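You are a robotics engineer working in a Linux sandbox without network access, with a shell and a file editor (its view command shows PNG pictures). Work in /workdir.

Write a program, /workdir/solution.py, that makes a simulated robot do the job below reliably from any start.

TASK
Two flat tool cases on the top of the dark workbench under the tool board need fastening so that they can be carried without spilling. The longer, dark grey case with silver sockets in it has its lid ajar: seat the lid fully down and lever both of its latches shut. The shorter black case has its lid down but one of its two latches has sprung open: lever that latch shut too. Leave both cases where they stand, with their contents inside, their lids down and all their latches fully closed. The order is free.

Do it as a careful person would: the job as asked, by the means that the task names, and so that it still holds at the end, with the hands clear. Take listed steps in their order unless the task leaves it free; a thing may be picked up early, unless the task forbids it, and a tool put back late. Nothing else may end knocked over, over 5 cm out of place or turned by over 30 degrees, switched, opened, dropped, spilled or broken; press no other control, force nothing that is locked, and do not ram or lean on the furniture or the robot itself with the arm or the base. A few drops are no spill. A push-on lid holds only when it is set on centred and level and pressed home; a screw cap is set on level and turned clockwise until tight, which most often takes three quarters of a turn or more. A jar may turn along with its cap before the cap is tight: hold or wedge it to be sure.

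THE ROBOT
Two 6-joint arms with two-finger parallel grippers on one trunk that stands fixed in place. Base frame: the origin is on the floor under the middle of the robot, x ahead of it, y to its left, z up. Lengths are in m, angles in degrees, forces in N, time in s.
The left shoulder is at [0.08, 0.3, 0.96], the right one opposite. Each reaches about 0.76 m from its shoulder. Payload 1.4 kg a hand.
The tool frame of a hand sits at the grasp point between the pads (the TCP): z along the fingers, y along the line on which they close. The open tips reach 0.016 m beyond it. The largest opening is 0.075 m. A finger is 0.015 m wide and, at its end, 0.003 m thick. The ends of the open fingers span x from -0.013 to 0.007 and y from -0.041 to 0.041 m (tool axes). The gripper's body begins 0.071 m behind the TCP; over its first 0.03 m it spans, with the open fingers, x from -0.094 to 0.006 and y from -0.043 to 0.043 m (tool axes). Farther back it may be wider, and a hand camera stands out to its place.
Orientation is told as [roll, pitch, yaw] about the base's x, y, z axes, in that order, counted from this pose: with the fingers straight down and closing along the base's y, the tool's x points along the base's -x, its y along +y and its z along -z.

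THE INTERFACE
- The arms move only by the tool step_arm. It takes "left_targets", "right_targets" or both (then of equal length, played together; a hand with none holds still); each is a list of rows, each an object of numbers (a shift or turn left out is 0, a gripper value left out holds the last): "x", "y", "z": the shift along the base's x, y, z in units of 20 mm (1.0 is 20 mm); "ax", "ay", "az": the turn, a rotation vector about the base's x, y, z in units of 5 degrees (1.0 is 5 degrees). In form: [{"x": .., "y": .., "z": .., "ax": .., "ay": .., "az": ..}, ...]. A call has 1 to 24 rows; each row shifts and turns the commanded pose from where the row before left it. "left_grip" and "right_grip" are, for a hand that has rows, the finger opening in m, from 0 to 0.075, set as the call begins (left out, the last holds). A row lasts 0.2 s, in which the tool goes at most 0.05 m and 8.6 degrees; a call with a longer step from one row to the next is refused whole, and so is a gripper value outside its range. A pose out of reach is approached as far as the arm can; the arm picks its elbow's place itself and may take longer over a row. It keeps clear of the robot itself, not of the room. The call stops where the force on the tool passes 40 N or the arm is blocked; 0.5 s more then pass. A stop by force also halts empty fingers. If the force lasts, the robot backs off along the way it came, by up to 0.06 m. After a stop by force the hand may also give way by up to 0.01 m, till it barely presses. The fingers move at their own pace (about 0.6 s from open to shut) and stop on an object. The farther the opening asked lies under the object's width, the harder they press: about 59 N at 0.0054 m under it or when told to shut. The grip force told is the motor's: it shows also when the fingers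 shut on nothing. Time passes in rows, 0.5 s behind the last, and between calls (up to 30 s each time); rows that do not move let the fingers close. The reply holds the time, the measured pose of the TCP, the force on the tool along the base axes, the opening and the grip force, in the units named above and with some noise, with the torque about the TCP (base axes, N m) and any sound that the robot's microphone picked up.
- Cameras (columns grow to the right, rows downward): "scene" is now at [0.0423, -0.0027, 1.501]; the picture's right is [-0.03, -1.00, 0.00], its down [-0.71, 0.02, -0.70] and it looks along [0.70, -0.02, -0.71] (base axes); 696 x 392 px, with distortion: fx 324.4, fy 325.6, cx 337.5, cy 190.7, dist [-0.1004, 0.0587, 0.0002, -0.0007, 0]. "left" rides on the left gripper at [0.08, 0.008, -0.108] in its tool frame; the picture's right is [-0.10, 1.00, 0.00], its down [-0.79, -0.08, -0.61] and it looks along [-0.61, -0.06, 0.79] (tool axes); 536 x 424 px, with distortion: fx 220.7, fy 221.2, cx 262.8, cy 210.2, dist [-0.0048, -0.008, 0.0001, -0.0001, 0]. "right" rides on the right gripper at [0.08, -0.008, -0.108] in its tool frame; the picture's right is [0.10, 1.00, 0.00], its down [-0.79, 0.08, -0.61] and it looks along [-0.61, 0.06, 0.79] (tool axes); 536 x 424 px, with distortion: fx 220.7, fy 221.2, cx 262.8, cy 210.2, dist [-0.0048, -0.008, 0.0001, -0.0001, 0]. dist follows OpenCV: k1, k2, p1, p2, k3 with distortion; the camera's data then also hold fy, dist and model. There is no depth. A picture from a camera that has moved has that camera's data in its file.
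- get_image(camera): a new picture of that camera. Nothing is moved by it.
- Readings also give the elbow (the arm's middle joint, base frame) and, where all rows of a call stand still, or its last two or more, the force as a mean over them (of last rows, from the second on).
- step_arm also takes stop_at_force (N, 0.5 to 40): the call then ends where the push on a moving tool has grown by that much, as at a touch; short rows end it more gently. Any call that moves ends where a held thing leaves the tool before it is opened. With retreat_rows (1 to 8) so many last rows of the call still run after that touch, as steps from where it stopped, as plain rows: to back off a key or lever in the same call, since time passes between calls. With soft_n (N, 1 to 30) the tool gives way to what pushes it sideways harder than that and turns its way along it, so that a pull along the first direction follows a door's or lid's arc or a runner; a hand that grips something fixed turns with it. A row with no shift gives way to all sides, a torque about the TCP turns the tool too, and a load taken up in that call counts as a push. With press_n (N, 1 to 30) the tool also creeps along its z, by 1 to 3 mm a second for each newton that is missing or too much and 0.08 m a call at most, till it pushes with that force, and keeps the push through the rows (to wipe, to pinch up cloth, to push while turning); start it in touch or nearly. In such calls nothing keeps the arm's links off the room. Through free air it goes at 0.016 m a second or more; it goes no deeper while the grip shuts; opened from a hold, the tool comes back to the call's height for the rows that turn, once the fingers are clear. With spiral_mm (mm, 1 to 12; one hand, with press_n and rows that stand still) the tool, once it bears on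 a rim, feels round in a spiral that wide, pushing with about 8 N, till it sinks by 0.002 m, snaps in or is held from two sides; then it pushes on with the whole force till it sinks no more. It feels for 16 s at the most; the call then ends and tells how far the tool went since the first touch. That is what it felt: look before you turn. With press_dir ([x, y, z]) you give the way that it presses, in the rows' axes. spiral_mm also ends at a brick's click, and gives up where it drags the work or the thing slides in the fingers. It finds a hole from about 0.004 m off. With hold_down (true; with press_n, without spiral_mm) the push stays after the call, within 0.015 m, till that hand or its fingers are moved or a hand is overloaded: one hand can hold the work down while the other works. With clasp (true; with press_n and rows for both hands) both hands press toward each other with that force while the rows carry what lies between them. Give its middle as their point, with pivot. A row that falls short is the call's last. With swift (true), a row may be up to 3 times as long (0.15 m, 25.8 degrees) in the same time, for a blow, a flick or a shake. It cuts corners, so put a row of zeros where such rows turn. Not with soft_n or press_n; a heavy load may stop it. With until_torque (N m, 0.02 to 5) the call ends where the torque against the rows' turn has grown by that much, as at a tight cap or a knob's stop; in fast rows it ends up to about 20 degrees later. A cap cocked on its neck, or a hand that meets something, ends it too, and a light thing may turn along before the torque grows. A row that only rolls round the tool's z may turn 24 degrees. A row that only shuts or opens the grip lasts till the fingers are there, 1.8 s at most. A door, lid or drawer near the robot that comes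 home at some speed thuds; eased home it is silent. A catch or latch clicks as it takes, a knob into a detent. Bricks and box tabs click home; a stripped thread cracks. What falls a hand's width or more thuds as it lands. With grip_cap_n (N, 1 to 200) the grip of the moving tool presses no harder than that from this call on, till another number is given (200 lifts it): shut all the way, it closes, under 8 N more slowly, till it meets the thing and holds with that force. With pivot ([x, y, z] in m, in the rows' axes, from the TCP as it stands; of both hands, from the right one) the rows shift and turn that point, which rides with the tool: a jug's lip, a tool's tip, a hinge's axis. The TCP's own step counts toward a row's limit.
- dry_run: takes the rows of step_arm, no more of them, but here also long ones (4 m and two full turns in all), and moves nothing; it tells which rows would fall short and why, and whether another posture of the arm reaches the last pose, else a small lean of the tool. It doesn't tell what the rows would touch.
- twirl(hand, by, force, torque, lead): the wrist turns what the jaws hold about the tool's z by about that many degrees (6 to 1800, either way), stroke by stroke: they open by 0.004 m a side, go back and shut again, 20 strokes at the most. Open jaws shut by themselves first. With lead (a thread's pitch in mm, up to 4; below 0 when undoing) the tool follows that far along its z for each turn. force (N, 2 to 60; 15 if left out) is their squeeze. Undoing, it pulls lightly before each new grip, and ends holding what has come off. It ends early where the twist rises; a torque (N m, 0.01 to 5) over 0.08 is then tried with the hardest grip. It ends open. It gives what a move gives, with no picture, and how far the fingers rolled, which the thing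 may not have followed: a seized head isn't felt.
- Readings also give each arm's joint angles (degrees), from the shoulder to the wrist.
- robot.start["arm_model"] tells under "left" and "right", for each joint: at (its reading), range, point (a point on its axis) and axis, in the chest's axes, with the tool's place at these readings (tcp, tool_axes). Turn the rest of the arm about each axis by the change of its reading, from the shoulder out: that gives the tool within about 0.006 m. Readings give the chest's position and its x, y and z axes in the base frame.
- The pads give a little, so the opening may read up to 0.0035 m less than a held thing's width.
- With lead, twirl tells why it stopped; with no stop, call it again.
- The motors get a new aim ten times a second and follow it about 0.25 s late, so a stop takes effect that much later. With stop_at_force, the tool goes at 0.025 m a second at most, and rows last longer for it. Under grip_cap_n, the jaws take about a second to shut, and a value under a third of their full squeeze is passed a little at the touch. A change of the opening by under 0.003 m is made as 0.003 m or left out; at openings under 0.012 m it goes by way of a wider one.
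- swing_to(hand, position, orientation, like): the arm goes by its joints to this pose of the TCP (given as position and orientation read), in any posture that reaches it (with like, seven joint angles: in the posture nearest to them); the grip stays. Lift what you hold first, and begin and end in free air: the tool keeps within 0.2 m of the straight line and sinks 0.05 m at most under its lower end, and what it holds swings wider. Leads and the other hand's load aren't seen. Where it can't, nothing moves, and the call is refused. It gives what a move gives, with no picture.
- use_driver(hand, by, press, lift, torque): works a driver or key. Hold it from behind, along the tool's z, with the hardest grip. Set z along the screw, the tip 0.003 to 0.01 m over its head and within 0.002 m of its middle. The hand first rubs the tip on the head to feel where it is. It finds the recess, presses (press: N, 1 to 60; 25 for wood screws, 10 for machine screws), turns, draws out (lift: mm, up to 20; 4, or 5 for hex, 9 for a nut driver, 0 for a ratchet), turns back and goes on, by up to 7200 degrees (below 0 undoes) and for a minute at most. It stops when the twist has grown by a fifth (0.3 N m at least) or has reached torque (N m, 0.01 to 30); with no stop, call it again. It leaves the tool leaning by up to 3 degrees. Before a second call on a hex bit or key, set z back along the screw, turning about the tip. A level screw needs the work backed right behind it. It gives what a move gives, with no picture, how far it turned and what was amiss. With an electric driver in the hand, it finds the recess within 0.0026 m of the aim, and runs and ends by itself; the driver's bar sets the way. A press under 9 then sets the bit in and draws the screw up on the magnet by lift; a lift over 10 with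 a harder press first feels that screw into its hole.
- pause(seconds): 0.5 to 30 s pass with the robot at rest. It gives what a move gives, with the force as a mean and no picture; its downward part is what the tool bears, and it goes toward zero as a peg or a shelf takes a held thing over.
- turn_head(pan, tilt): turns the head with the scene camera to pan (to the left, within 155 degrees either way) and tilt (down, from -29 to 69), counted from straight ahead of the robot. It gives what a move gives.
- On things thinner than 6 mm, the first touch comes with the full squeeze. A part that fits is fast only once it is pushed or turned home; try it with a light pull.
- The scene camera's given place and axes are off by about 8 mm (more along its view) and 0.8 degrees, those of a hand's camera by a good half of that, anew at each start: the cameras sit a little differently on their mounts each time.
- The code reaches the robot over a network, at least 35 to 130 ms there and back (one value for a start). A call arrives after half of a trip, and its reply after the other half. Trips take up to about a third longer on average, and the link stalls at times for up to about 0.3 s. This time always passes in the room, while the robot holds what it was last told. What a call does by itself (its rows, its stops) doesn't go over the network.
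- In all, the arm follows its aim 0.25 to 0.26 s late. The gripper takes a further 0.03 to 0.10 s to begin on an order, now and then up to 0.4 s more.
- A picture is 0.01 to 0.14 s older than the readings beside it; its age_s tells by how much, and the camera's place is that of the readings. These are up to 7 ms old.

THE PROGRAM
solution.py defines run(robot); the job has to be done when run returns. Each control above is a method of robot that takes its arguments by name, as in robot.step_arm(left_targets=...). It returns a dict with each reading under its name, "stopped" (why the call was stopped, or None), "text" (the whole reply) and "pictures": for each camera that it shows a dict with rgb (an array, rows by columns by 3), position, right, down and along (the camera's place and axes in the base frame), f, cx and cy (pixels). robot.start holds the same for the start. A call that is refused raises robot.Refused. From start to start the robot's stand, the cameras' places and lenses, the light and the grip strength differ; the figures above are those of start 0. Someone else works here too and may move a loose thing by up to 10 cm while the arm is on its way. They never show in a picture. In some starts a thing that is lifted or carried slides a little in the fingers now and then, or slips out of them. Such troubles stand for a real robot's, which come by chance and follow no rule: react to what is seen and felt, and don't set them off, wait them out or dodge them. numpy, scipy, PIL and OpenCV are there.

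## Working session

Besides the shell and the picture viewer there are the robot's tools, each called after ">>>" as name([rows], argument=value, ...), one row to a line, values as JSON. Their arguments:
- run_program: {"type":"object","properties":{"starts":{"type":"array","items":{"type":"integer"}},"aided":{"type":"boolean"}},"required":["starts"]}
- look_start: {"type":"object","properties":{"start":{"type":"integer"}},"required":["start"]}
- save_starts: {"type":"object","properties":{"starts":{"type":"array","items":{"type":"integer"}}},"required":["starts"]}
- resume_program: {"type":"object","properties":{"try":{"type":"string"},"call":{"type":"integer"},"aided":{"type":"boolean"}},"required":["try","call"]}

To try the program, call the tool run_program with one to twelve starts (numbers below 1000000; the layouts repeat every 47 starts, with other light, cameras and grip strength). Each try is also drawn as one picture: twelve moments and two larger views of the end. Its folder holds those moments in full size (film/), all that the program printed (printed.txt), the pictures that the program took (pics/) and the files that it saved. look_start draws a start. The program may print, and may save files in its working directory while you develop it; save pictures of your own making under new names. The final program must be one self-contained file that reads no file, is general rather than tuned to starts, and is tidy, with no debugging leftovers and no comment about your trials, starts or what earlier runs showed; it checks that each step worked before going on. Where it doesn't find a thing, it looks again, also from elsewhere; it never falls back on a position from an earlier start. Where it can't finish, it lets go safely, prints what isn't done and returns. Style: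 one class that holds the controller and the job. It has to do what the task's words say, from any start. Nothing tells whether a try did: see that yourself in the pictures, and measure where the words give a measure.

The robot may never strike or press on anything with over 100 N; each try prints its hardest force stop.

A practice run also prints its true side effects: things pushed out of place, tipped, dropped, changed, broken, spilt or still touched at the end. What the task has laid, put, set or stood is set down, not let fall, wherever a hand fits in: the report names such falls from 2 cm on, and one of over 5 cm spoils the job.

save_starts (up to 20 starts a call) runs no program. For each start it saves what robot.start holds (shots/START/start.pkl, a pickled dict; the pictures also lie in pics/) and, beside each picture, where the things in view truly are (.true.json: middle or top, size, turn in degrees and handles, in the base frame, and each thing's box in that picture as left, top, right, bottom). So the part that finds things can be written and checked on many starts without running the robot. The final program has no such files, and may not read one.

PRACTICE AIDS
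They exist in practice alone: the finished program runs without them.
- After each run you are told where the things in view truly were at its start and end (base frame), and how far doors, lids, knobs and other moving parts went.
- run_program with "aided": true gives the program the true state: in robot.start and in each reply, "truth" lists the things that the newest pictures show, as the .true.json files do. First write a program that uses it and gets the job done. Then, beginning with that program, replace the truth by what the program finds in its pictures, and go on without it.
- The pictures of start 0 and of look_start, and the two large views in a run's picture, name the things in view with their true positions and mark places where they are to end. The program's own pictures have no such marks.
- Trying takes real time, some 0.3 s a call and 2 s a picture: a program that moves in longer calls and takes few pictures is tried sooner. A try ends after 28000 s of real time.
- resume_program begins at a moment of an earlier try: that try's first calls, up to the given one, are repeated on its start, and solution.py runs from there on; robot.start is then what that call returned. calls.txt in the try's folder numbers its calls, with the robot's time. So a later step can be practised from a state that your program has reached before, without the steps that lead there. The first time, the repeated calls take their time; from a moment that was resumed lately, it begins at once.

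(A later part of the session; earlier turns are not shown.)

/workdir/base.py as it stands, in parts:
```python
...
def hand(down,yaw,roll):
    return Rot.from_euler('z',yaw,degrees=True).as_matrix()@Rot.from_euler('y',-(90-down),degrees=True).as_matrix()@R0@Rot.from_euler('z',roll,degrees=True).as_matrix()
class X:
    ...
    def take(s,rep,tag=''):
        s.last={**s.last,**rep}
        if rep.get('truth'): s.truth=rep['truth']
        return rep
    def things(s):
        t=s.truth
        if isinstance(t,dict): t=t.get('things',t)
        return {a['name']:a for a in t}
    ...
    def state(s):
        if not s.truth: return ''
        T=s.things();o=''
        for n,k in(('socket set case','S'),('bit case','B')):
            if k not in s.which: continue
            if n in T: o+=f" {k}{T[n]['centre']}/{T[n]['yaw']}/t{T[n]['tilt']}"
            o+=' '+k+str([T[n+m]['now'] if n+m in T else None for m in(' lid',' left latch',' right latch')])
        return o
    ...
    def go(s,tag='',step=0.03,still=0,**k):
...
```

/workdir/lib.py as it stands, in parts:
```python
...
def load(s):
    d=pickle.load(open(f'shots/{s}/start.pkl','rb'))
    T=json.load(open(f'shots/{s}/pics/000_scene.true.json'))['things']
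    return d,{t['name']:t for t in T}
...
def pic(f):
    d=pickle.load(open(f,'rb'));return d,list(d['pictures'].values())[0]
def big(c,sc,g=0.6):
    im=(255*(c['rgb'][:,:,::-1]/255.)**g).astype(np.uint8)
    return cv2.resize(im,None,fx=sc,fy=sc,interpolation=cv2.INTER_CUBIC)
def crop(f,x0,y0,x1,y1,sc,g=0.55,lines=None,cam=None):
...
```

View /workdir/start0/pics/000_scene.png

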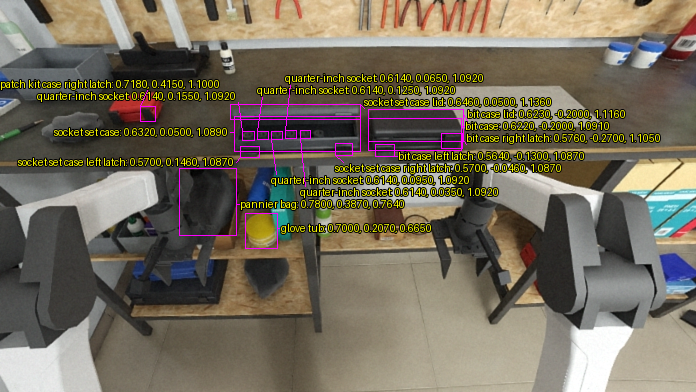

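```bash
cd /workdir && ls runs runs/025_start1 && cat shots/0/pics/000_scene.true.json | python -c "
import json,sys
d=json.load(sys.stdin)
for t in d['things']: print(t)
" && cat kin.py
```

```text
runs:
002_start1
004_start0
005_start0
006_start0
007_start0
008_start0
009_start0
010_start0
011_start0
012_start0
013_start0
014_start0
015_start0
016_start0
017_start0
018_start0
019_start0
020_start0
021_start0
022_start0
023_start0
024_start0
025_start1
025_start2

runs/025_start1:
calls.txt
film
film.png
pics
printed.txt
snap_00_A_scene.pkl
snap_01_A_left.pkl
snap_02_A_right.pkl
snap_03_B_left.pkl
snap_04_B_right.pkl
snap_05_C_scene.pkl
snap_06_C_left.pkl
snap_07_D_scene.pkl
snap_08_D_left.pkl
snap_09_D_right.pkl
snap_10_E_left.pkl
snap_11_F_right.pkl
snap_12_G_right.pkl
snap_13_H_scene.pkl
snap_14_H_right.pkl
solution.py
{'name': 'bit case left latch', 'centre': [0.564, -0.13, 1.087], 'handles': [[0.554, -0.13, 1.087]], 'moves': 'turns', 'axis': [0.0, -1.0, 0.0], 'pivot': [0.582, -0.13, 1.089], 'now': 80.0, 'shut_open': [0.0, 80.0], 'box': [375, 144, 394, 156]}
{'name': 'socket set case lid', 'centre': [0.646, 0.05, 1.136], 'handles': [[0.607, 0.05, 1.158]], 'moves': 'turns', 'axis': [0.0, 1.0, 0.0], 'pivot': [0.68, 0.05, 1.104], 'now': 29.7, 'shut_open': [0.0, 105.0], 'box': [230, 104, 360, 119]}
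{'name': 'socket set case left latch', 'centre': [0.57, 0.146, 1.087], 'handles': [[0.56, 0.146, 1.089]], 'moves': 'turns', 'axis': [0.0, -1.0, 0.0], 'pivot': [0.587, 0.146, 1.089], 'now': 80.0, 'shut_open': [0.0, 80.0], 'box': [240, 146, 259, 157]}
{'name': 'socket set case right latch', 'centre': [0.57, -0.046, 1.087], 'handles': [[0.56, -0.046, 1.089]], 'moves': 'turns', 'axis': [0.0, -1.0, 0.0], 'pivot': [0.587, -0.046, 1.089], 'now': 80.0, 'shut_open': [0.0, 80.0], 'box': [335, 143, 352, 155]}
{'name': 'bit case right latch', 'centre': [0.576, -0.27, 1.105], 'handles': [[0.575, -0.27, 1.116]], 'moves': 'turns', 'axis': [0.0, -1.0, 0.0], 'pivot': [0.582, -0.27, 1.089], 'now': 0.0, 'shut_open': [0.0, 80.0], 'box': [441, 133, 462, 148]}
{'name': 'bit case', 'centre': [0.622, -0.2, 1.091], 'size': [0.19, 0.086, 0.029], 'yaw': -90.0, 'tilt': 2, 'foot_top_z': [1.075, 1.107], 'box': [368, 118, 461, 150]}
{'name': 'quarter-inch socket', 'centre': [0.614, 0.155, 1.092], 'size': [0.02, 0.02, 0.02], 'yaw': -90.0, 'tilt': 0, 'foot_top_z': [1.082, 1.102], 'box': [242, 131, 254, 140]}
{'name': 'bit case lid', 'centre': [0.623, -0.2, 1.116], 'handles': [[0.583, -0.2, 1.115]], 'moves': 'turns', 'axis': [0.0, 1.0, 0.0], 'pivot': [0.664, -0.2, 1.108], 'now': -0.0, 'shut_open': [0.0, 105.0], 'box': [368, 109, 463, 141]}
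{'name': 'quarter-inch socket', 'centre': [0.614, 0.125, 1.092], 'size': [0.02, 0.02, 0.02], 'yaw': -90.0, 'tilt': 0, 'foot_top_z': [1.082, 1.102], 'box': [257, 131, 268, 139]}
{'name': 'quarter-inch socket', 'centre': [0.614, 0.095, 1.092], 'size': [0.02, 0.02, 0.02], 'yaw': -90.0, 'tilt': 0, 'foot_top_z': [1.082, 1.102], 'box': [271, 131, 282, 139]}
{'name': 'quarter-inch socket', 'centre': [0.614, 0.065, 1.092], 'size': [0.02, 0.02, 0.02], 'yaw': -90.0, 'tilt': 0, 'foot_top_z': [1.082, 1.102], 'box': [285, 130, 296, 138]}
{'name': 'glove tub', 'centre': [0.7, 0.207, 0.665], 'size': [0.097, 0.097, 0.06], 'yaw': -90.0, 'tilt': 0, 'foot_top_z': [0.635, 0.695], 'box': [245, 213, 277, 248]}
{'name': 'socket set case', 'centre': [0.632, 0.05, 1.089], 'size': [0.26, 0.096, 0.029], 'yaw': -90.0, 'tilt': 0, 'foot_top_z': [1.075, 1.104], 'box': [234, 116, 360, 151]}
{'name': 'quarter-inch socket', 'centre': [0.614, 0.035, 1.092], 'size': [0.02, 0.02, 0.02], 'yaw': -90.0, 'tilt': 0, 'foot_top_z': [1.082, 1.102], 'box': [300, 130, 310, 138]}
{'name': 'patch kit case right latch', 'centre': [0.718, 0.415, 1.1], 'handles': [[0.718, 0.415, 1.11]], 'moves': 'turns', 'axis': [0.14, -0.99, 0.0], 'pivot': [0.723, 0.416, 1.083], 'now': 0.0, 'shut_open': [0.0, 80.0], 'box': [140, 106, 155, 121]}
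{'name': 'pannier bag', 'centre': [0.78, 0.387, 0.764], 'size': [0.16, 0.225, 0.25], 'yaw': -90.0, 'tilt': 0, 'foot_top_z': [0.639, 0.889], 'box': [179, 168, 236, 235]}
import numpy as np,pickle
from scipy.spatial.transform import Rotation as Rot
from scipy.optimize import least_squares
D=pickle.load(open('/workdir/shots/0/start.pkl','rb'))
R0=np.diag([-1.,1,-1])
def ori(r,p,y): return Rot.from_euler('xyz',[r,p,y],degrees=True).as_matrix()@R0
def hand(down,yaw,roll):
    "fingers pitched `down` below level, heading yaw, rolled about the fingers"
    return Rot.from_euler('z',yaw,degrees=True).as_matrix()@Rot.from_euler('y',-(90-down),degrees=True).as_matrix()@R0@Rot.from_euler('z',roll,degrees=True).as_matrix()
def fk(h,q,pts=False):
    m=D['arm_model'][h];R=np.eye(3);t=np.zeros(3);P=[]
    for i in range(7):
        a=np.array(m['axis'][i]);p=np.array(m['point'][i])
        P.append(R@p+t+[0,0,.96])
        if i==2: continue
        r=Rot.from_rotvec(a/np.linalg.norm(a)*np.radians(q[i]-m['at'][i])).as_matrix()
        t=t+R@(p-r@p);R=R@r
    pos=R@np.array(m['tcp'])+t+[0,0,.96];Q=R@np.array(m['tool_axes']).T
    return (pos,Q,np.array(P)) if pts else (pos,Q)
def ik(h,p,R,q0=None):
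    m=D['arm_model'][h];rg=np.array(m['range']);idx=[0,1,3,4,5,6]
    q=np.array([0,10,0,90,-10,90,0.]) if q0 is None else np.array(q0,float)
    def f(x):
        q[idx]=x;a,b=fk(h,q)
        return np.r_[a-p,0.2*Rot.from_matrix(b@R.T).as_rotvec()]
    r=least_squares(f,q[idx],bounds=(rg[idx,0],rg[idx,1]),x_scale=50,xtol=1e-10,ftol=1e-12,gtol=1e-12);f(r.x)
    return q.copy(),np.linalg.norm(r.fun)
if __name__=='__main__':
    np.set_printoptions(precision=3,suppress=True,linewidth=200)
    print(fk('left',D['left_joint angles']),ori(*D['left_orientation']))
    for h,p in [('left',(.72,.05,1.125)),('right',(.72,.05,1.125)),('left',(.68,-.13,1.125)),('left',(.68,-.13,1.10)),('right',(.72,-.2,1.125)),('right',(.68,.146,1.1)),('left',(.58,.146,1.1))]:
        sy=.3 if h=='left' else -.3
        yaw0=np.degrees(np.arctan2(p[1]-sy,p[0]-.06))
        for roll in (0,90,-90):
          for down in (-20,0,15,30,45):
            q,e=ik(h,np.array(p),hand(down,yaw0,roll))
            print(h,p,'yaw %.0f'%yaw0,'roll',roll,'down',down,q.round(0),'err %.3f'%e)
```

```bash
cd /workdir && python -c "
import lib,cv2,numpy as np
fs=['runs/025_start1/snap_01_A_left.pkl','runs/025_start1/snap_06_C_left.pkl','runs/025_start1/snap_04_B_right.pkl','runs/021_start0/snap_01_straddle_left.pkl']
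ims=[lib.big(lib.pic(f)[1],1.5,0.6) for f in fs]
cv2.imwrite('v/a.png',np.vstack([np.hstack(ims[:2]),np.hstack(ims[2:])]))
"
```

```text
(no output)
```

View /workdir/v/a.png

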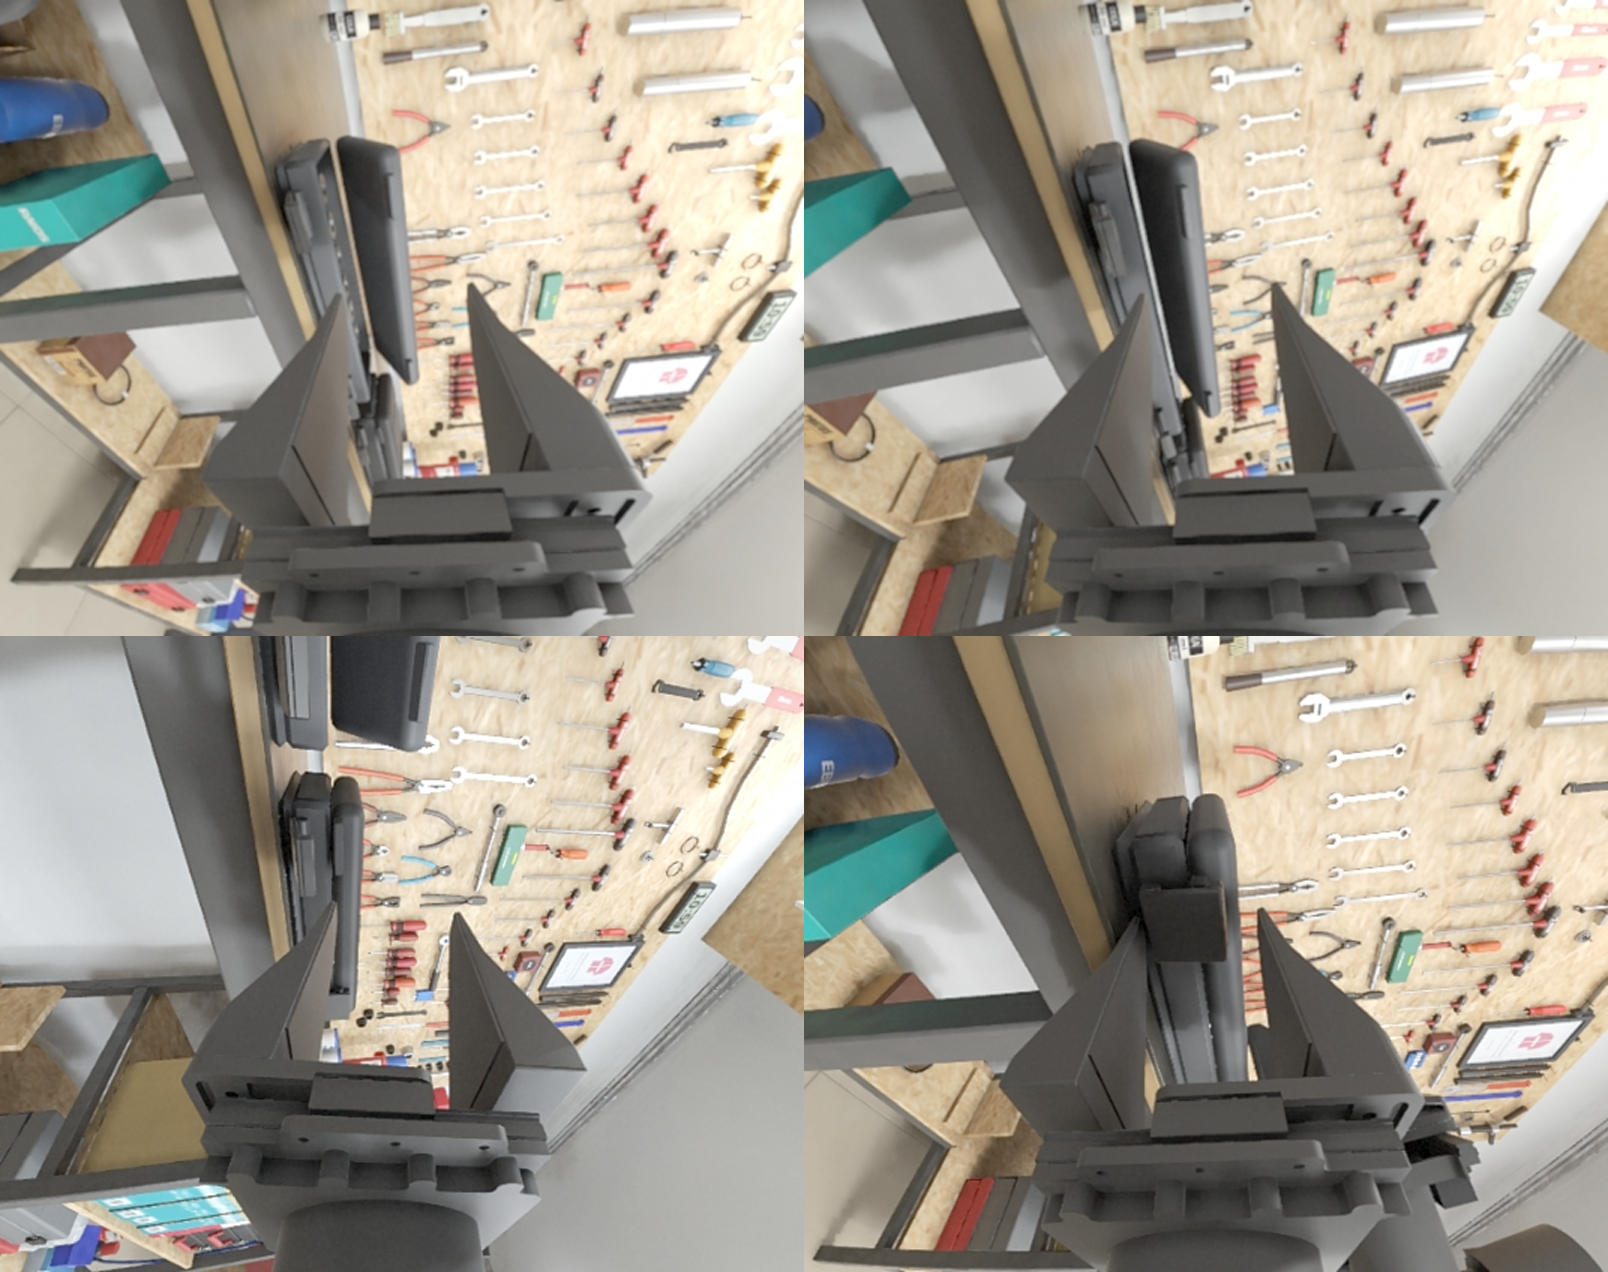

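```bash
cd /workdir && cat > exp.py <<'EOF'
def run(robot):
    x=X(robot);x.which='SB'
    known={}
    def T():
        known.update(x.things());return known
    def snap(tag,*cams):
        for c in cams:
            rep=x.take(robot.get_image(camera=c))
            pickle.dump(dict(x.last,pictures=rep['pictures'],known=dict(T())),open(f'snap_{x.n:02d}_{tag}_{c}.pkl','wb'));x.n+=1
    x.show=lambda h,tag='':None
    P=lambda n:np.array(T()[n]['pivot'])
    lid=P('socket set case lid');SL=lid+[-.093,.096,-.015];SR=lid+[-.093,-.096,-.015];BL=lid+[-.098,-.18,-.015]
    off=np.array([-.021,0,.0195])
    x.go('up1',left=((.40,.3,1.0),hand(45,0,30)),right=((.40,-.3,1.0),hand(45,0,30)),left_grip=.075,right_grip=.075)
    x.go('up2',left=((SL[0]-.12,SL[1]+.05,1.21),hand(0,0,90)),right=((BL[0]-.12,BL[1]-.05,1.21),hand(0,0,90)))
    snap('K','left','right')
    x.go('f',left=(SL+off+[-.10,0,.03],hand(0,0,0)),right=(BL+off+[-.10,0,.03],hand(0,0,0)))
    snap('A','left','right')
    x.go('f',left=(SL+off+[-.10,0,.03],hand(0,0,90)),right=(BL+off+[-.10,0,.03],hand(0,0,90)))
    snap('B','left','right')
    x.go('lid',left=(SL+off+[-.03,-.04,.11],hand(5,-15,90)),right=(BL+off+[-.05,0,.0],hand(-8,0,90)),left_grip=0.)
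    snap('C','right')
    x.go('lid',left=(SL+off+[.045,-.05,.11],hand(8,-20,90)))
    r=x.go('lid',left=(SL+off+[.045,-.05,-.04],hand(8,-20,90)),step=.007);print(r['text'][-60:],x.state())
    x.go('lid',left=(SL+off+[.03,-.05,.08],hand(5,-15,90)))
    x.go('lid',left=(SL+off+[-.07,0,.06],hand(0,0,90)))
    x.go('f',left=(SL+off+[-.10,0,.03],hand(0,0,0)),right=(BL+off+[-.07,-.05,.06],hand(15,0,0)),left_grip=.075)
    snap('D','scene','left','right')
    x.go('f',left=(SL+off+[-.10,0,.03],hand(0,0,90)),right=(BL+off+[-.12,-.05,.03],hand(0,0,0)))
    snap('E','left')
    x.go('f',left=(SL+off+[-.05,0,.0],hand(-8,0,90)))
    snap('F','left')
    x.go('b',left=(SL+off+[-.12,.12,.03],None))
    x.go('b',right=(SR+off+[-.1,0,.03],hand(0,0,0)))
    snap('G','right')
    x.go('b',right=(SR+off+[-.1,0,.03],hand(0,0,-90)))
    snap('H','right')
    x.go('b',right=(SR+off+[-.05,0,.0],hand(-8,0,-90)))
    snap('I','right')
EOF
cat base.py exp.py > solution.py
```

```text
(no output)
```

>>> run_program(starts=[0,1,2,3], aided=true)

```text
start 0: the program ran to its end; ended at 38 s after 31 calls; force stops 0; side effects: none; picture: runs/026_start0/film.png
truly, at the start (base frame, m): bit case left latch middle [0.564, -0.13, 1.087], turned to 80.0 degrees (shut 0.0, open 80.0); socket set case lid middle [0.646, 0.05, 1.136], turned to 29.7 degrees (shut 0.0, open 105.0); socket set case left latch middle [0.57, 0.146, 1.087], turned to 80.0 degrees (shut 0.0, open 80.0); socket set case right latch middle [0.57, -0.046, 1.087], turned to 80.0 degrees (shut 0.0, open 80.0); bit case right latch middle [0.576, -0.27, 1.105], turned to 0.0 degrees (shut 0.0, open 80.0); bit case middle [0.622, -0.2, 1.091], turned -90.0 degrees; quarter-inch socket middle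 [0.614, 0.155, 1.092], turned -90.0 degrees; bit case lid middle [0.623, -0.2, 1.116], turned to -0.0 degrees (shut 0.0, open 105.0); quarter-inch socket middle [0.614, 0.125, 1.092], turned -90.0 degrees; quarter-inch socket middle [0.614, 0.095, 1.092], turned -90.0 degrees; quarter-inch socket middle [0.614, 0.065, 1.092], turned -90.0 degrees; glove tub middle [0.7, 0.207, 0.665], turned -90.0 degrees; socket set case middle [0.632, 0.05, 1.089], turned -90.0 degrees; quarter-inch socket middle [0.614, 0.035, 1.092], turned -90.0 degrees; patch kit case right latch middle [0.718, 0.415, 1.1], turned to 0.0 degrees (shut 0.0, open 80.0); pannier bag middle [0.78, 0.387, 0.764], turned -90.0 degrees
truly, at the end (base frame, m): bit case left latch middle [0.564, -0.13, 1.087], turned to 80.0 degrees (shut 0.0, open 80.0); socket set case lid middle [0.641, 0.049, 1.115], turned to -0.0 degrees (shut 0.0, open 105.0); socket set case left latch middle [0.577, 0.147, 1.087], turned to 80.0 degrees (shut 0.0, open 80.0); socket set case right latch middle [0.574, -0.046, 1.087], turned to 80.0 degrees (shut 0.0, open 80.0); socket set case middle [0.638, 0.049, 1.089], turned -91.0 degrees; bit case lid middle [0.623, -0.2, 1.116], turned to -0.0 degrees (shut 0.0, open 105.0); bit case middle [0.622, -0.2, 1.091], turned -90.0 degrees; bit case right latch middle [0.576, -0.27, 1.105], turned to 0.0 degrees (shut 0.0, open 80.0); patch kit case right latch middle [0.718, 0.415, 1.1], turned to 0.0 degrees (shut 0.0, open 80.0); patch kit case left latch middle [0.708, 0.489, 1.1], turned to 0.0 degrees (shut 0.0, open 80.0); patch kit case lid middle [0.754, 0.458, 1.107], turned to -0.0 degrees (shut 0.0, open 105.0); patch kit case middle [0.752, 0.457, 1.087],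 turned -82.0 degrees; saddle bag middle [0.68, 0.579, 1.095], turned -80.0 degrees
truly, parts that move: bit case left latch turns from 0 (shut) to 80 (open) degrees: 80 at the start, 80 to 80 on the way, 80 at the end; socket set case lid turns from 0 (shut) to 105 (open) degrees: 29.7 at the start, -0 to 29.7 on the way, -0 at the end; socket set case left latch turns from 0 (shut) to 80 (open) degrees: 80 at the start, 80 to 80 on the way, 80 at the end; socket set case right latch turns from 0 (shut) to 80 (open) degrees: 80 at the start, 80 to 80 on the way, 80 at the end; bit case right latch turns from 0 (shut) to 80 (open) degrees: 0 at the start, 0 to 0 on the way, 0 at the end; bit case lid turns from 0 (shut) to 105 (open) degrees: -0 at the start, -0 to -0 on the way, -0 at the end; patch kit case right latch turns from 0 (shut) to 80 (open) degrees: 0 at the start, 0 to 0 on the way, 0 at the end; patch kit case left latch turns from 0 (shut) to 80 (open) degrees: 0 at the start, 0 to 0 on the way, 0 at the end
-0.0002, 0.0, 1.0]]
head pan, tilt: [-1.8, 45.4]
heard: thud  S[0.638, 0.049, 1.089]/-91.0/t0 S[-0.0, 80.0, 80.0] B[0.622, -0.2, 1.091]/-90.0/t2 B[-0.0, 80.0, 0.0]

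start 1: the program ran to its end; ended at 39 s after 31 calls; force stops 0; side effects: none; picture: runs/026_start1/film.png
truly, at the start (base frame, m): bit case left latch middle [0.614, -0.08, 1.087], turned to 80.0 degrees (shut 0.0, open 80.0); socket set case lid middle [0.696, 0.1, 1.136], turned to 29.7 degrees (shut 0.0, open 105.0); socket set case left latch middle [0.62, 0.196, 1.087], turned to 80.0 degrees (shut 0.0, open 80.0); socket set case right latch middle [0.62, 0.004, 1.087], turned to 80.0 degrees (shut 0.0, open 80.0); bit case right latch middle [0.626, -0.22, 1.105], turned to 0.0 degrees (shut 0.0, open 80.0); quarter-inch socket middle [0.664, 0.205, 1.092], turned -90.0 degrees; quarter-inch socket middle [0.664, 0.175, 1.092], turned -90.0 degrees; quarter-inch socket middle [0.664, 0.145, 1.092], turned -90.0 degrees; bit case middle [0.672, -0.15, 1.091], turned -90.0 degrees; quarter-inch socket middle [0.664, 0.115, 1.092], turned -90.0 degrees; bit case lid middle [0.673, -0.15, 1.116], turned to -0.0 degrees (shut 0.0, open 105.0); quarter-inch socket middle [0.664, 0.085, 1.092], turned -90.0 degrees; socket set case middle [0.682, 0.1, 1.089], turned -90.0 degrees; quarter-inch socket middle [0.664, 0.055, 1.092], turned -90.0 degrees; glove tub middle [0.75, 0.257, 0.665], turned -90.0 degrees
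truly, at the end (base frame, m): bit case left latch middle [0.614, -0.08, 1.087], turned to 80.0 degrees (shut 0.0, open 80.0); socket set case lid middle [0.695, 0.098, 1.115], turned to -0.0 degrees (shut 0.0, open 105.0); socket set case left latch middle [0.635, 0.198, 1.087], turned to 80.0 degrees (shut 0.0, open 80.0); socket set case right latch middle [0.625, 0.006, 1.087], turned to 80.0 degrees (shut 0.0, open 80.0); socket set case middle [0.692, 0.099, 1.089], turned -93.0 degrees; bit case lid middle [0.673, -0.15, 1.116], turned to -0.0 degrees (shut 0.0, open 105.0); bit case middle [0.672, -0.15, 1.091], turned -90.0 degrees; bit case right latch middle [0.626, -0.22, 1.105], turned to 0.0 degrees (shut 0.0, open 80.0); patch kit case right latch middle [0.768, 0.465, 1.1], turned to 0.0 degrees (shut 0.0, open 80.0); patch kit case left latch middle [0.758, 0.539, 1.1], turned to 0.0 degrees (shut 0.0, open 80.0); patch kit case lid middle [0.804, 0.508, 1.107], turned to -0.0 degrees (shut 0.0, open 105.0); patch kit case middle [0.802, 0.507, 1.087], turned -82.0 degrees; saddle bag middle [0.73, 0.629, 1.095], turned -80.0 degrees
truly, parts that move: bit case left latch turns from 0 (shut) to 80 (open) degrees: 80 at the start, 80 to 80 on the way, 80 at the end; socket set case lid turns from 0 (shut) to 105 (open) degrees: 29.7 at the start, -0 to 29.7 on the way, -0 at the end; socket set case left latch turns from 0 (shut) to 80 (open) degrees: 80 at the start, 80 to 80 on the way, 80 at the end; socket set case right latch turns from 0 (shut) to 80 (open) degrees: 80 at the start, 80 to 80 on the way, 80 at the end; bit case right latch turns from 0 (shut) to 80 (open) degrees: 0 at the start, 0 to 0 on the way, 0 at the end; bit case lid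 turns from 0 (shut) to 105 (open) degrees: -0 at the start, -0 to -0 on the way, -0 at the end; patch kit case right latch turns from 0 (shut) to 80 (open) degrees: 0 at the start, 0 to 0 on the way, 0 at the end; patch kit case left latch turns from 0 (shut) to 80 (open) degrees: 0 at the start, 0 to 0 on the way, 0 at the end
], [0.0, 0.0, 1.0]]
head pan, tilt: [-5.7, 37.1]
heard: thud  S[0.692, 0.099, 1.089]/-93.0/t0 S[-0.0, 80.0, 80.0] B[0.672, -0.15, 1.091]/-90.0/t2 B[-0.0, 80.0, 0.0]

start 2: the program ran to its end; ended at 39 s after 31 calls; force stops 0; side effects: none; picture: runs/026_start2/film.png
truly, at the start (base frame, m): bit case left latch middle [0.664, -0.13, 1.087], turned to 80.0 degrees (shut 0.0, open 80.0); socket set case lid middle [0.746, 0.05, 1.136], turned to 29.7 degrees (shut 0.0, open 105.0); socket set case left latch middle [0.67, 0.146, 1.087], turned to 80.0 degrees (shut 0.0, open 80.0); socket set case right latch middle [0.67, -0.046, 1.087], turned to 80.0 degrees (shut 0.0, open 80.0); bit case right latch middle [0.676, -0.27, 1.105], turned to 0.0 degrees (shut 0.0, open 80.0); bit case middle [0.722, -0.2, 1.091], turned -90.0 degrees; quarter-inch socket middle [0.714, 0.155, 1.092], turned -90.0 degrees; bit case lid middle [0.723, -0.2, 1.116], turned to -0.0 degrees (shut 0.0, open 105.0); quarter-inch socket middle [0.714, 0.125, 1.092], turned -90.0 degrees; quarter-inch socket middle [0.714, 0.095, 1.092], turned -90.0 degrees; quarter-inch socket middle [0.714, 0.065, 1.092], turned -90.0 degrees
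truly, at the end (base frame, m): bit case left latch middle [0.664, -0.13, 1.087], turned to 80.0 degrees (shut 0.0, open 80.0); socket set case lid middle [0.74, 0.05, 1.115], turned to -0.0 degrees (shut 0.0, open 105.0); socket set case left latch middle [0.677, 0.147, 1.087], turned to 80.0 degrees (shut 0.0, open 80.0); socket set case right latch middle [0.673, -0.045, 1.087], turned to 80.0 degrees (shut 0.0, open 80.0); socket set case middle [0.737, 0.05, 1.089], turned -91.0 degrees; bit case lid middle [0.723, -0.2, 1.116], turned to -0.0 degrees (shut 0.0, open 105.0); bit case middle [0.722, -0.2, 1.091], turned -90.0 degrees; bit case right latch middle [0.676, -0.27, 1.105], turned to 0.0 degrees (shut 0.0, open 80.0); patch kit case right latch middle [0.818, 0.415, 1.1], turned to 0.0 degrees (shut 0.0, open 80.0); patch kit case left latch middle [0.808, 0.489, 1.1], turned to 0.0 degrees (shut 0.0, open 80.0); patch kit case lid middle [0.854, 0.458, 1.107], turned to -0.0 degrees (shut 0.0, open 105.0); patch kit case middle [0.852, 0.457, 1.087], turned -82.0 degrees; saddle bag middle [0.78, 0.579, 1.095], turned -80.0 degrees
truly, parts that move: bit case left latch turns from 0 (shut) to 80 (open) degrees: 80 at the start, 80 to 80 on the way, 80 at the end; socket set case lid turns from 0 (shut) to 105 (open) degrees: 29.7 at the start, -0 to 29.7 on the way, -0 at the end; socket set case left latch turns from 0 (shut) to 80 (open) degrees: 80 at the start, 80 to 80 on the way, 80 at the end; socket set case right latch turns from 0 (shut) to 80 (open) degrees: 80 at the start, 80 to 80 on the way, 80 at the end; bit case right latch turns from 0 (shut) to 80 (open) degrees: 0 at the start, 0 to 0 on the way, 0 at the end; bit case lid turns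 from 0 (shut) to 105 (open) degrees: -0 at the start, -0 to -0 on the way, -0 at the end; patch kit case right latch turns from 0 (shut) to 80 (open) degrees: 0 at the start, 0 to 0 on the way, 0 at the end; patch kit case left latch turns from 0 (shut) to 80 (open) degrees: 0 at the start, 0 to 0 on the way, 0 at the end
[-0.0001, 0.0, 1.0]]
head pan, tilt: [2.9, 34.9]
heard: thud  S[0.737, 0.05, 1.089]/-91.0/t0 S[-0.0, 80.0, 80.0] B[0.722, -0.2, 1.091]/-90.0/t2 B[-0.0, 80.0, 0.0]

start 3: the program ran to its end; ended at 40 s after 31 calls; force stops 0; side effects: none; picture: runs/026_start3/film.png
truly, at the start (base frame, m): bit case left latch middle [0.614, -0.13, 1.087], turned to 80.0 degrees (shut 0.0, open 80.0); socket set case lid middle [0.696, 0.05, 1.136], turned to 29.7 degrees (shut 0.0, open 105.0); socket set case left latch middle [0.62, 0.146, 1.087], turned to 80.0 degrees (shut 0.0, open 80.0); socket set case right latch middle [0.62, -0.046, 1.087], turned to 80.0 degrees (shut 0.0, open 80.0); bit case right latch middle [0.626, -0.27, 1.105], turned to 0.0 degrees (shut 0.0, open 80.0); bit case middle [0.672, -0.2, 1.091], turned -90.0 degrees; quarter-inch socket middle [0.664, 0.155, 1.092], turned -90.0 degrees; bit case lid middle [0.673, -0.2, 1.116], turned to -0.0 degrees (shut 0.0, open 105.0); quarter-inch socket middle [0.664, 0.125, 1.092], turned -90.0 degrees; quarter-inch socket middle [0.664, 0.095, 1.092], turned -90.0 degrees; quarter-inch socket middle [0.664, 0.065, 1.092], turned -90.0 degrees; glove tub middle [0.75, 0.207, 0.665], turned -90.0 degrees; quarter-inch socket middle [0.664, 0.035, 1.092], turned -90.0 degrees; socket set case middle [0.682, 0.05, 1.089], turned -90.0 degrees; patch kit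 case right latch middle [0.768, 0.415, 1.1], turned to 0.0 degrees (shut 0.0, open 80.0)
truly, at the end (base frame, m): bit case left latch middle [0.614, -0.13, 1.087], turned to 80.0 degrees (shut 0.0, open 80.0); socket set case lid middle [0.689, 0.05, 1.115], turned to -0.0 degrees (shut 0.0, open 105.0); socket set case left latch middle [0.626, 0.147, 1.087], turned to 80.0 degrees (shut 0.0, open 80.0); socket set case right latch middle [0.622, -0.045, 1.087], turned to 80.0 degrees (shut 0.0, open 80.0); socket set case middle [0.686, 0.05, 1.089], turned -91.0 degrees; bit case lid middle [0.673, -0.2, 1.116], turned to -0.0 degrees (shut 0.0, open 105.0); bit case middle [0.672, -0.2, 1.091], turned -90.0 degrees; bit case right latch middle [0.626, -0.27, 1.105], turned to 0.0 degrees (shut 0.0, open 80.0); patch kit case right latch middle [0.768, 0.415, 1.1], turned to 0.0 degrees (shut 0.0, open 80.0); patch kit case left latch middle [0.758, 0.489, 1.1], turned to 0.0 degrees (shut 0.0, open 80.0); patch kit case lid middle [0.804, 0.458, 1.107], turned to -0.0 degrees (shut 0.0, open 105.0); patch kit case middle [0.802, 0.457, 1.087], turned -82.0 degrees; saddle bag middle [0.73, 0.579, 1.095], turned -80.0 degrees
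truly, parts that move: bit case left latch turns from 0 (shut) to 80 (open) degrees: 80 at the start, 80 to 80 on the way, 80 at the end; socket set case lid turns from 0 (shut) to 105 (open) degrees: 29.7 at the start, -0 to 29.7 on the way, -0 at the end; socket set case left latch turns from 0 (shut) to 80 (open) degrees: 80 at the start, 80 to 80 on the way, 80 at the end; socket set case right latch turns from 0 (shut) to 80 (open) degrees: 80 at the start, 80 to 80 on the way, 80 at the end; bit case right latch turns from 0 (shut) to 80 (open) degrees: 0 at the start, 0 to 0 on the way, 0 at the end; bit case lid turns from 0 (shut) to 105 (open) degrees: -0 at the start, -0 to -0 on the way, -0 at the end; patch kit case right latch turns from 0 (shut) to 80 (open) degrees: 0 at the start, 0 to 0 on the way, 0 at the end; patch kit case left latch turns from 0 (shut) to 80 (open) degrees: 0 at the start, 0 to 0 on the way, 0 at the end
0.0001, 0.0, 1.0]]
head pan, tilt: [-14.1, 28.6]
heard: thud  S[0.686, 0.05, 1.089]/-91.0/t0 S[-0.0, 80.0, 80.0] B[0.672, -0.2, 1.091]/-90.0/t2 B[-0.0, 80.0, 0.0]
```

```bash
cd /workdir && python -c "
import lib,cv2,numpy as np,glob
fs=[glob.glob('runs/026_start2/snap_*_%s.pkl'%k)[0] for k in ['K_left','A_left','B_left','A_right','B_right','D_left','G_right','H_right','I_right']]
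ims=[lib.big(lib.pic(f)[1],1,0.6) for f in fs]
cv2.imwrite('v/a.png',np.vstack([np.hstack(ims[i:i+3]) for i in (0,3,6)]))
"
```

```text
(no output)
```

View /workdir/v/a.png

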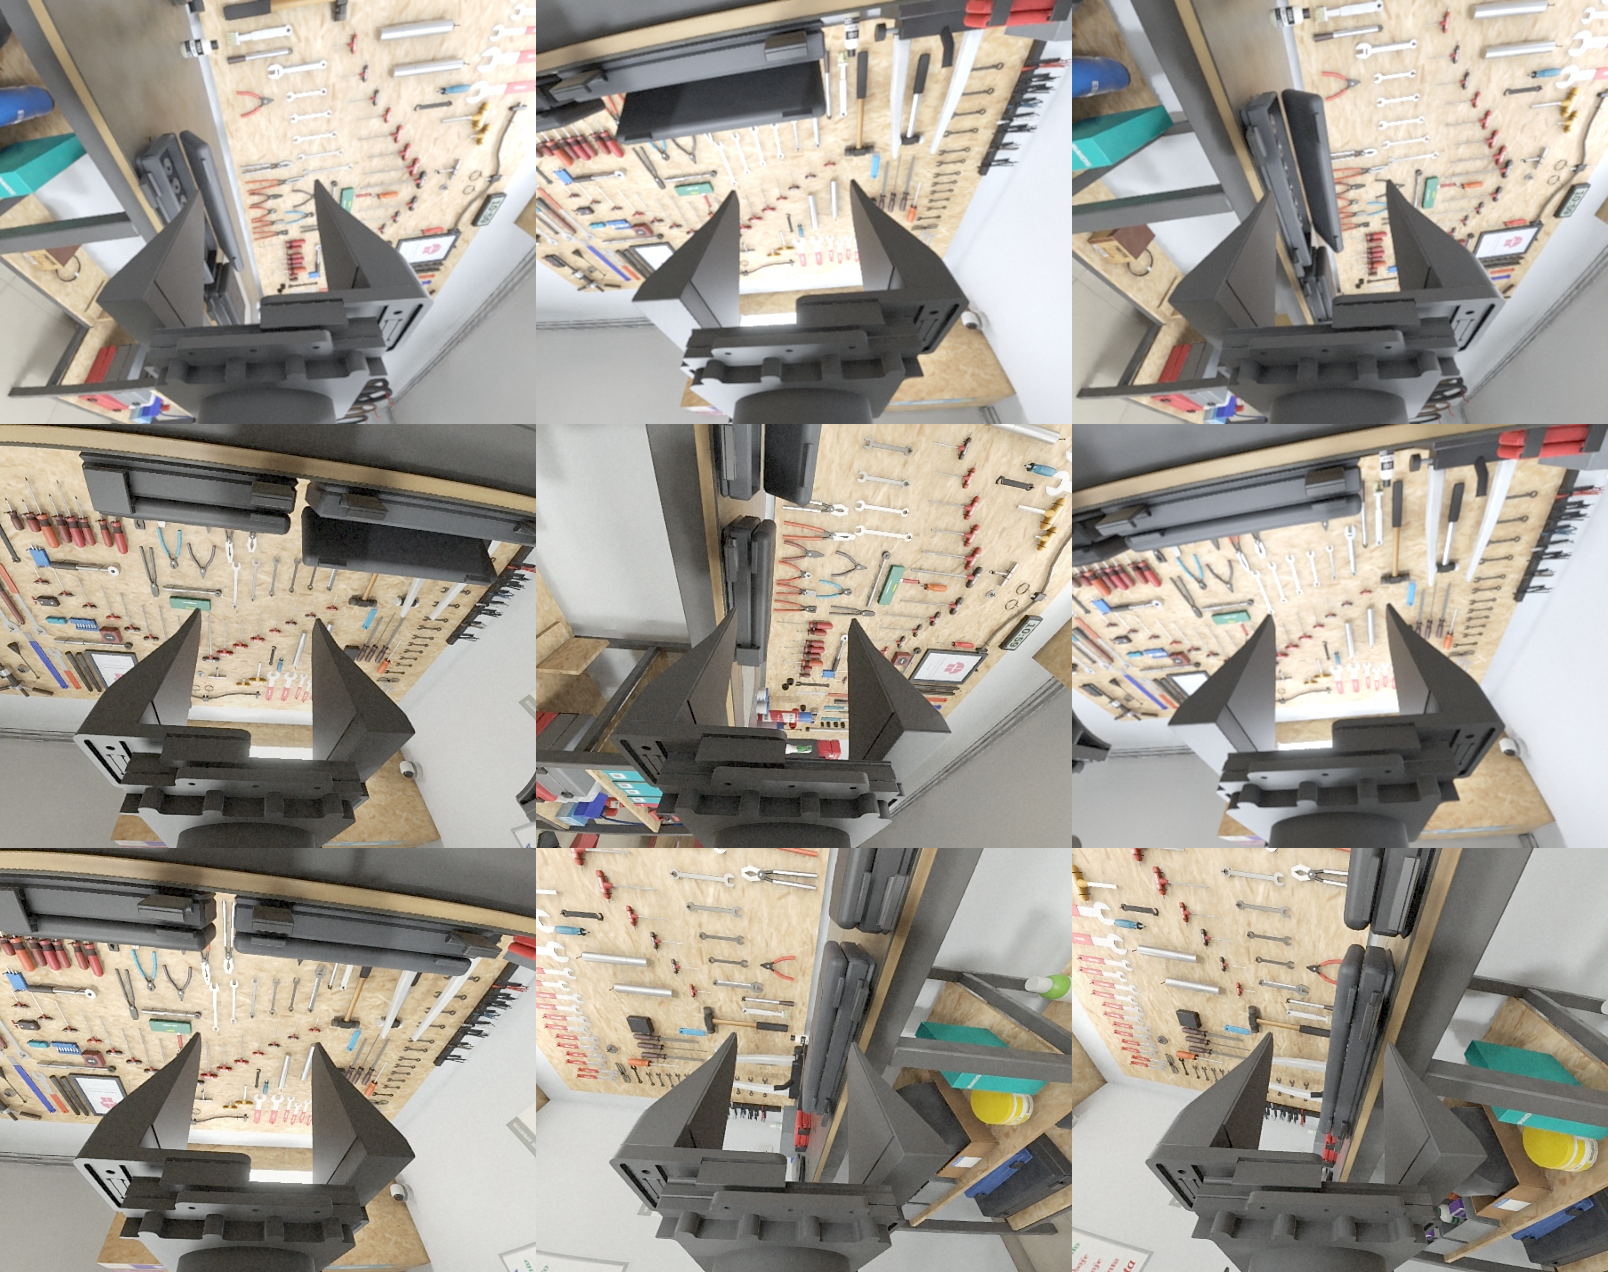

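```bash
cd /workdir && python -c "
import lib,cv2,numpy as np,glob
g=lambda s,k:glob.glob('runs/026_start%d/snap_*_%s.pkl'%(s,k))[0]
ims=[lib.crop(g(1,'A_right'),60,0,380,130,5),lib.crop(g(1,'D_right'),110,40,430,170,5),lib.crop(g(3,'D_left'),0,20,320,150,5)]
cv2.imwrite('v/a.png',np.vstack(ims))
"
```

```text
(no output)
```

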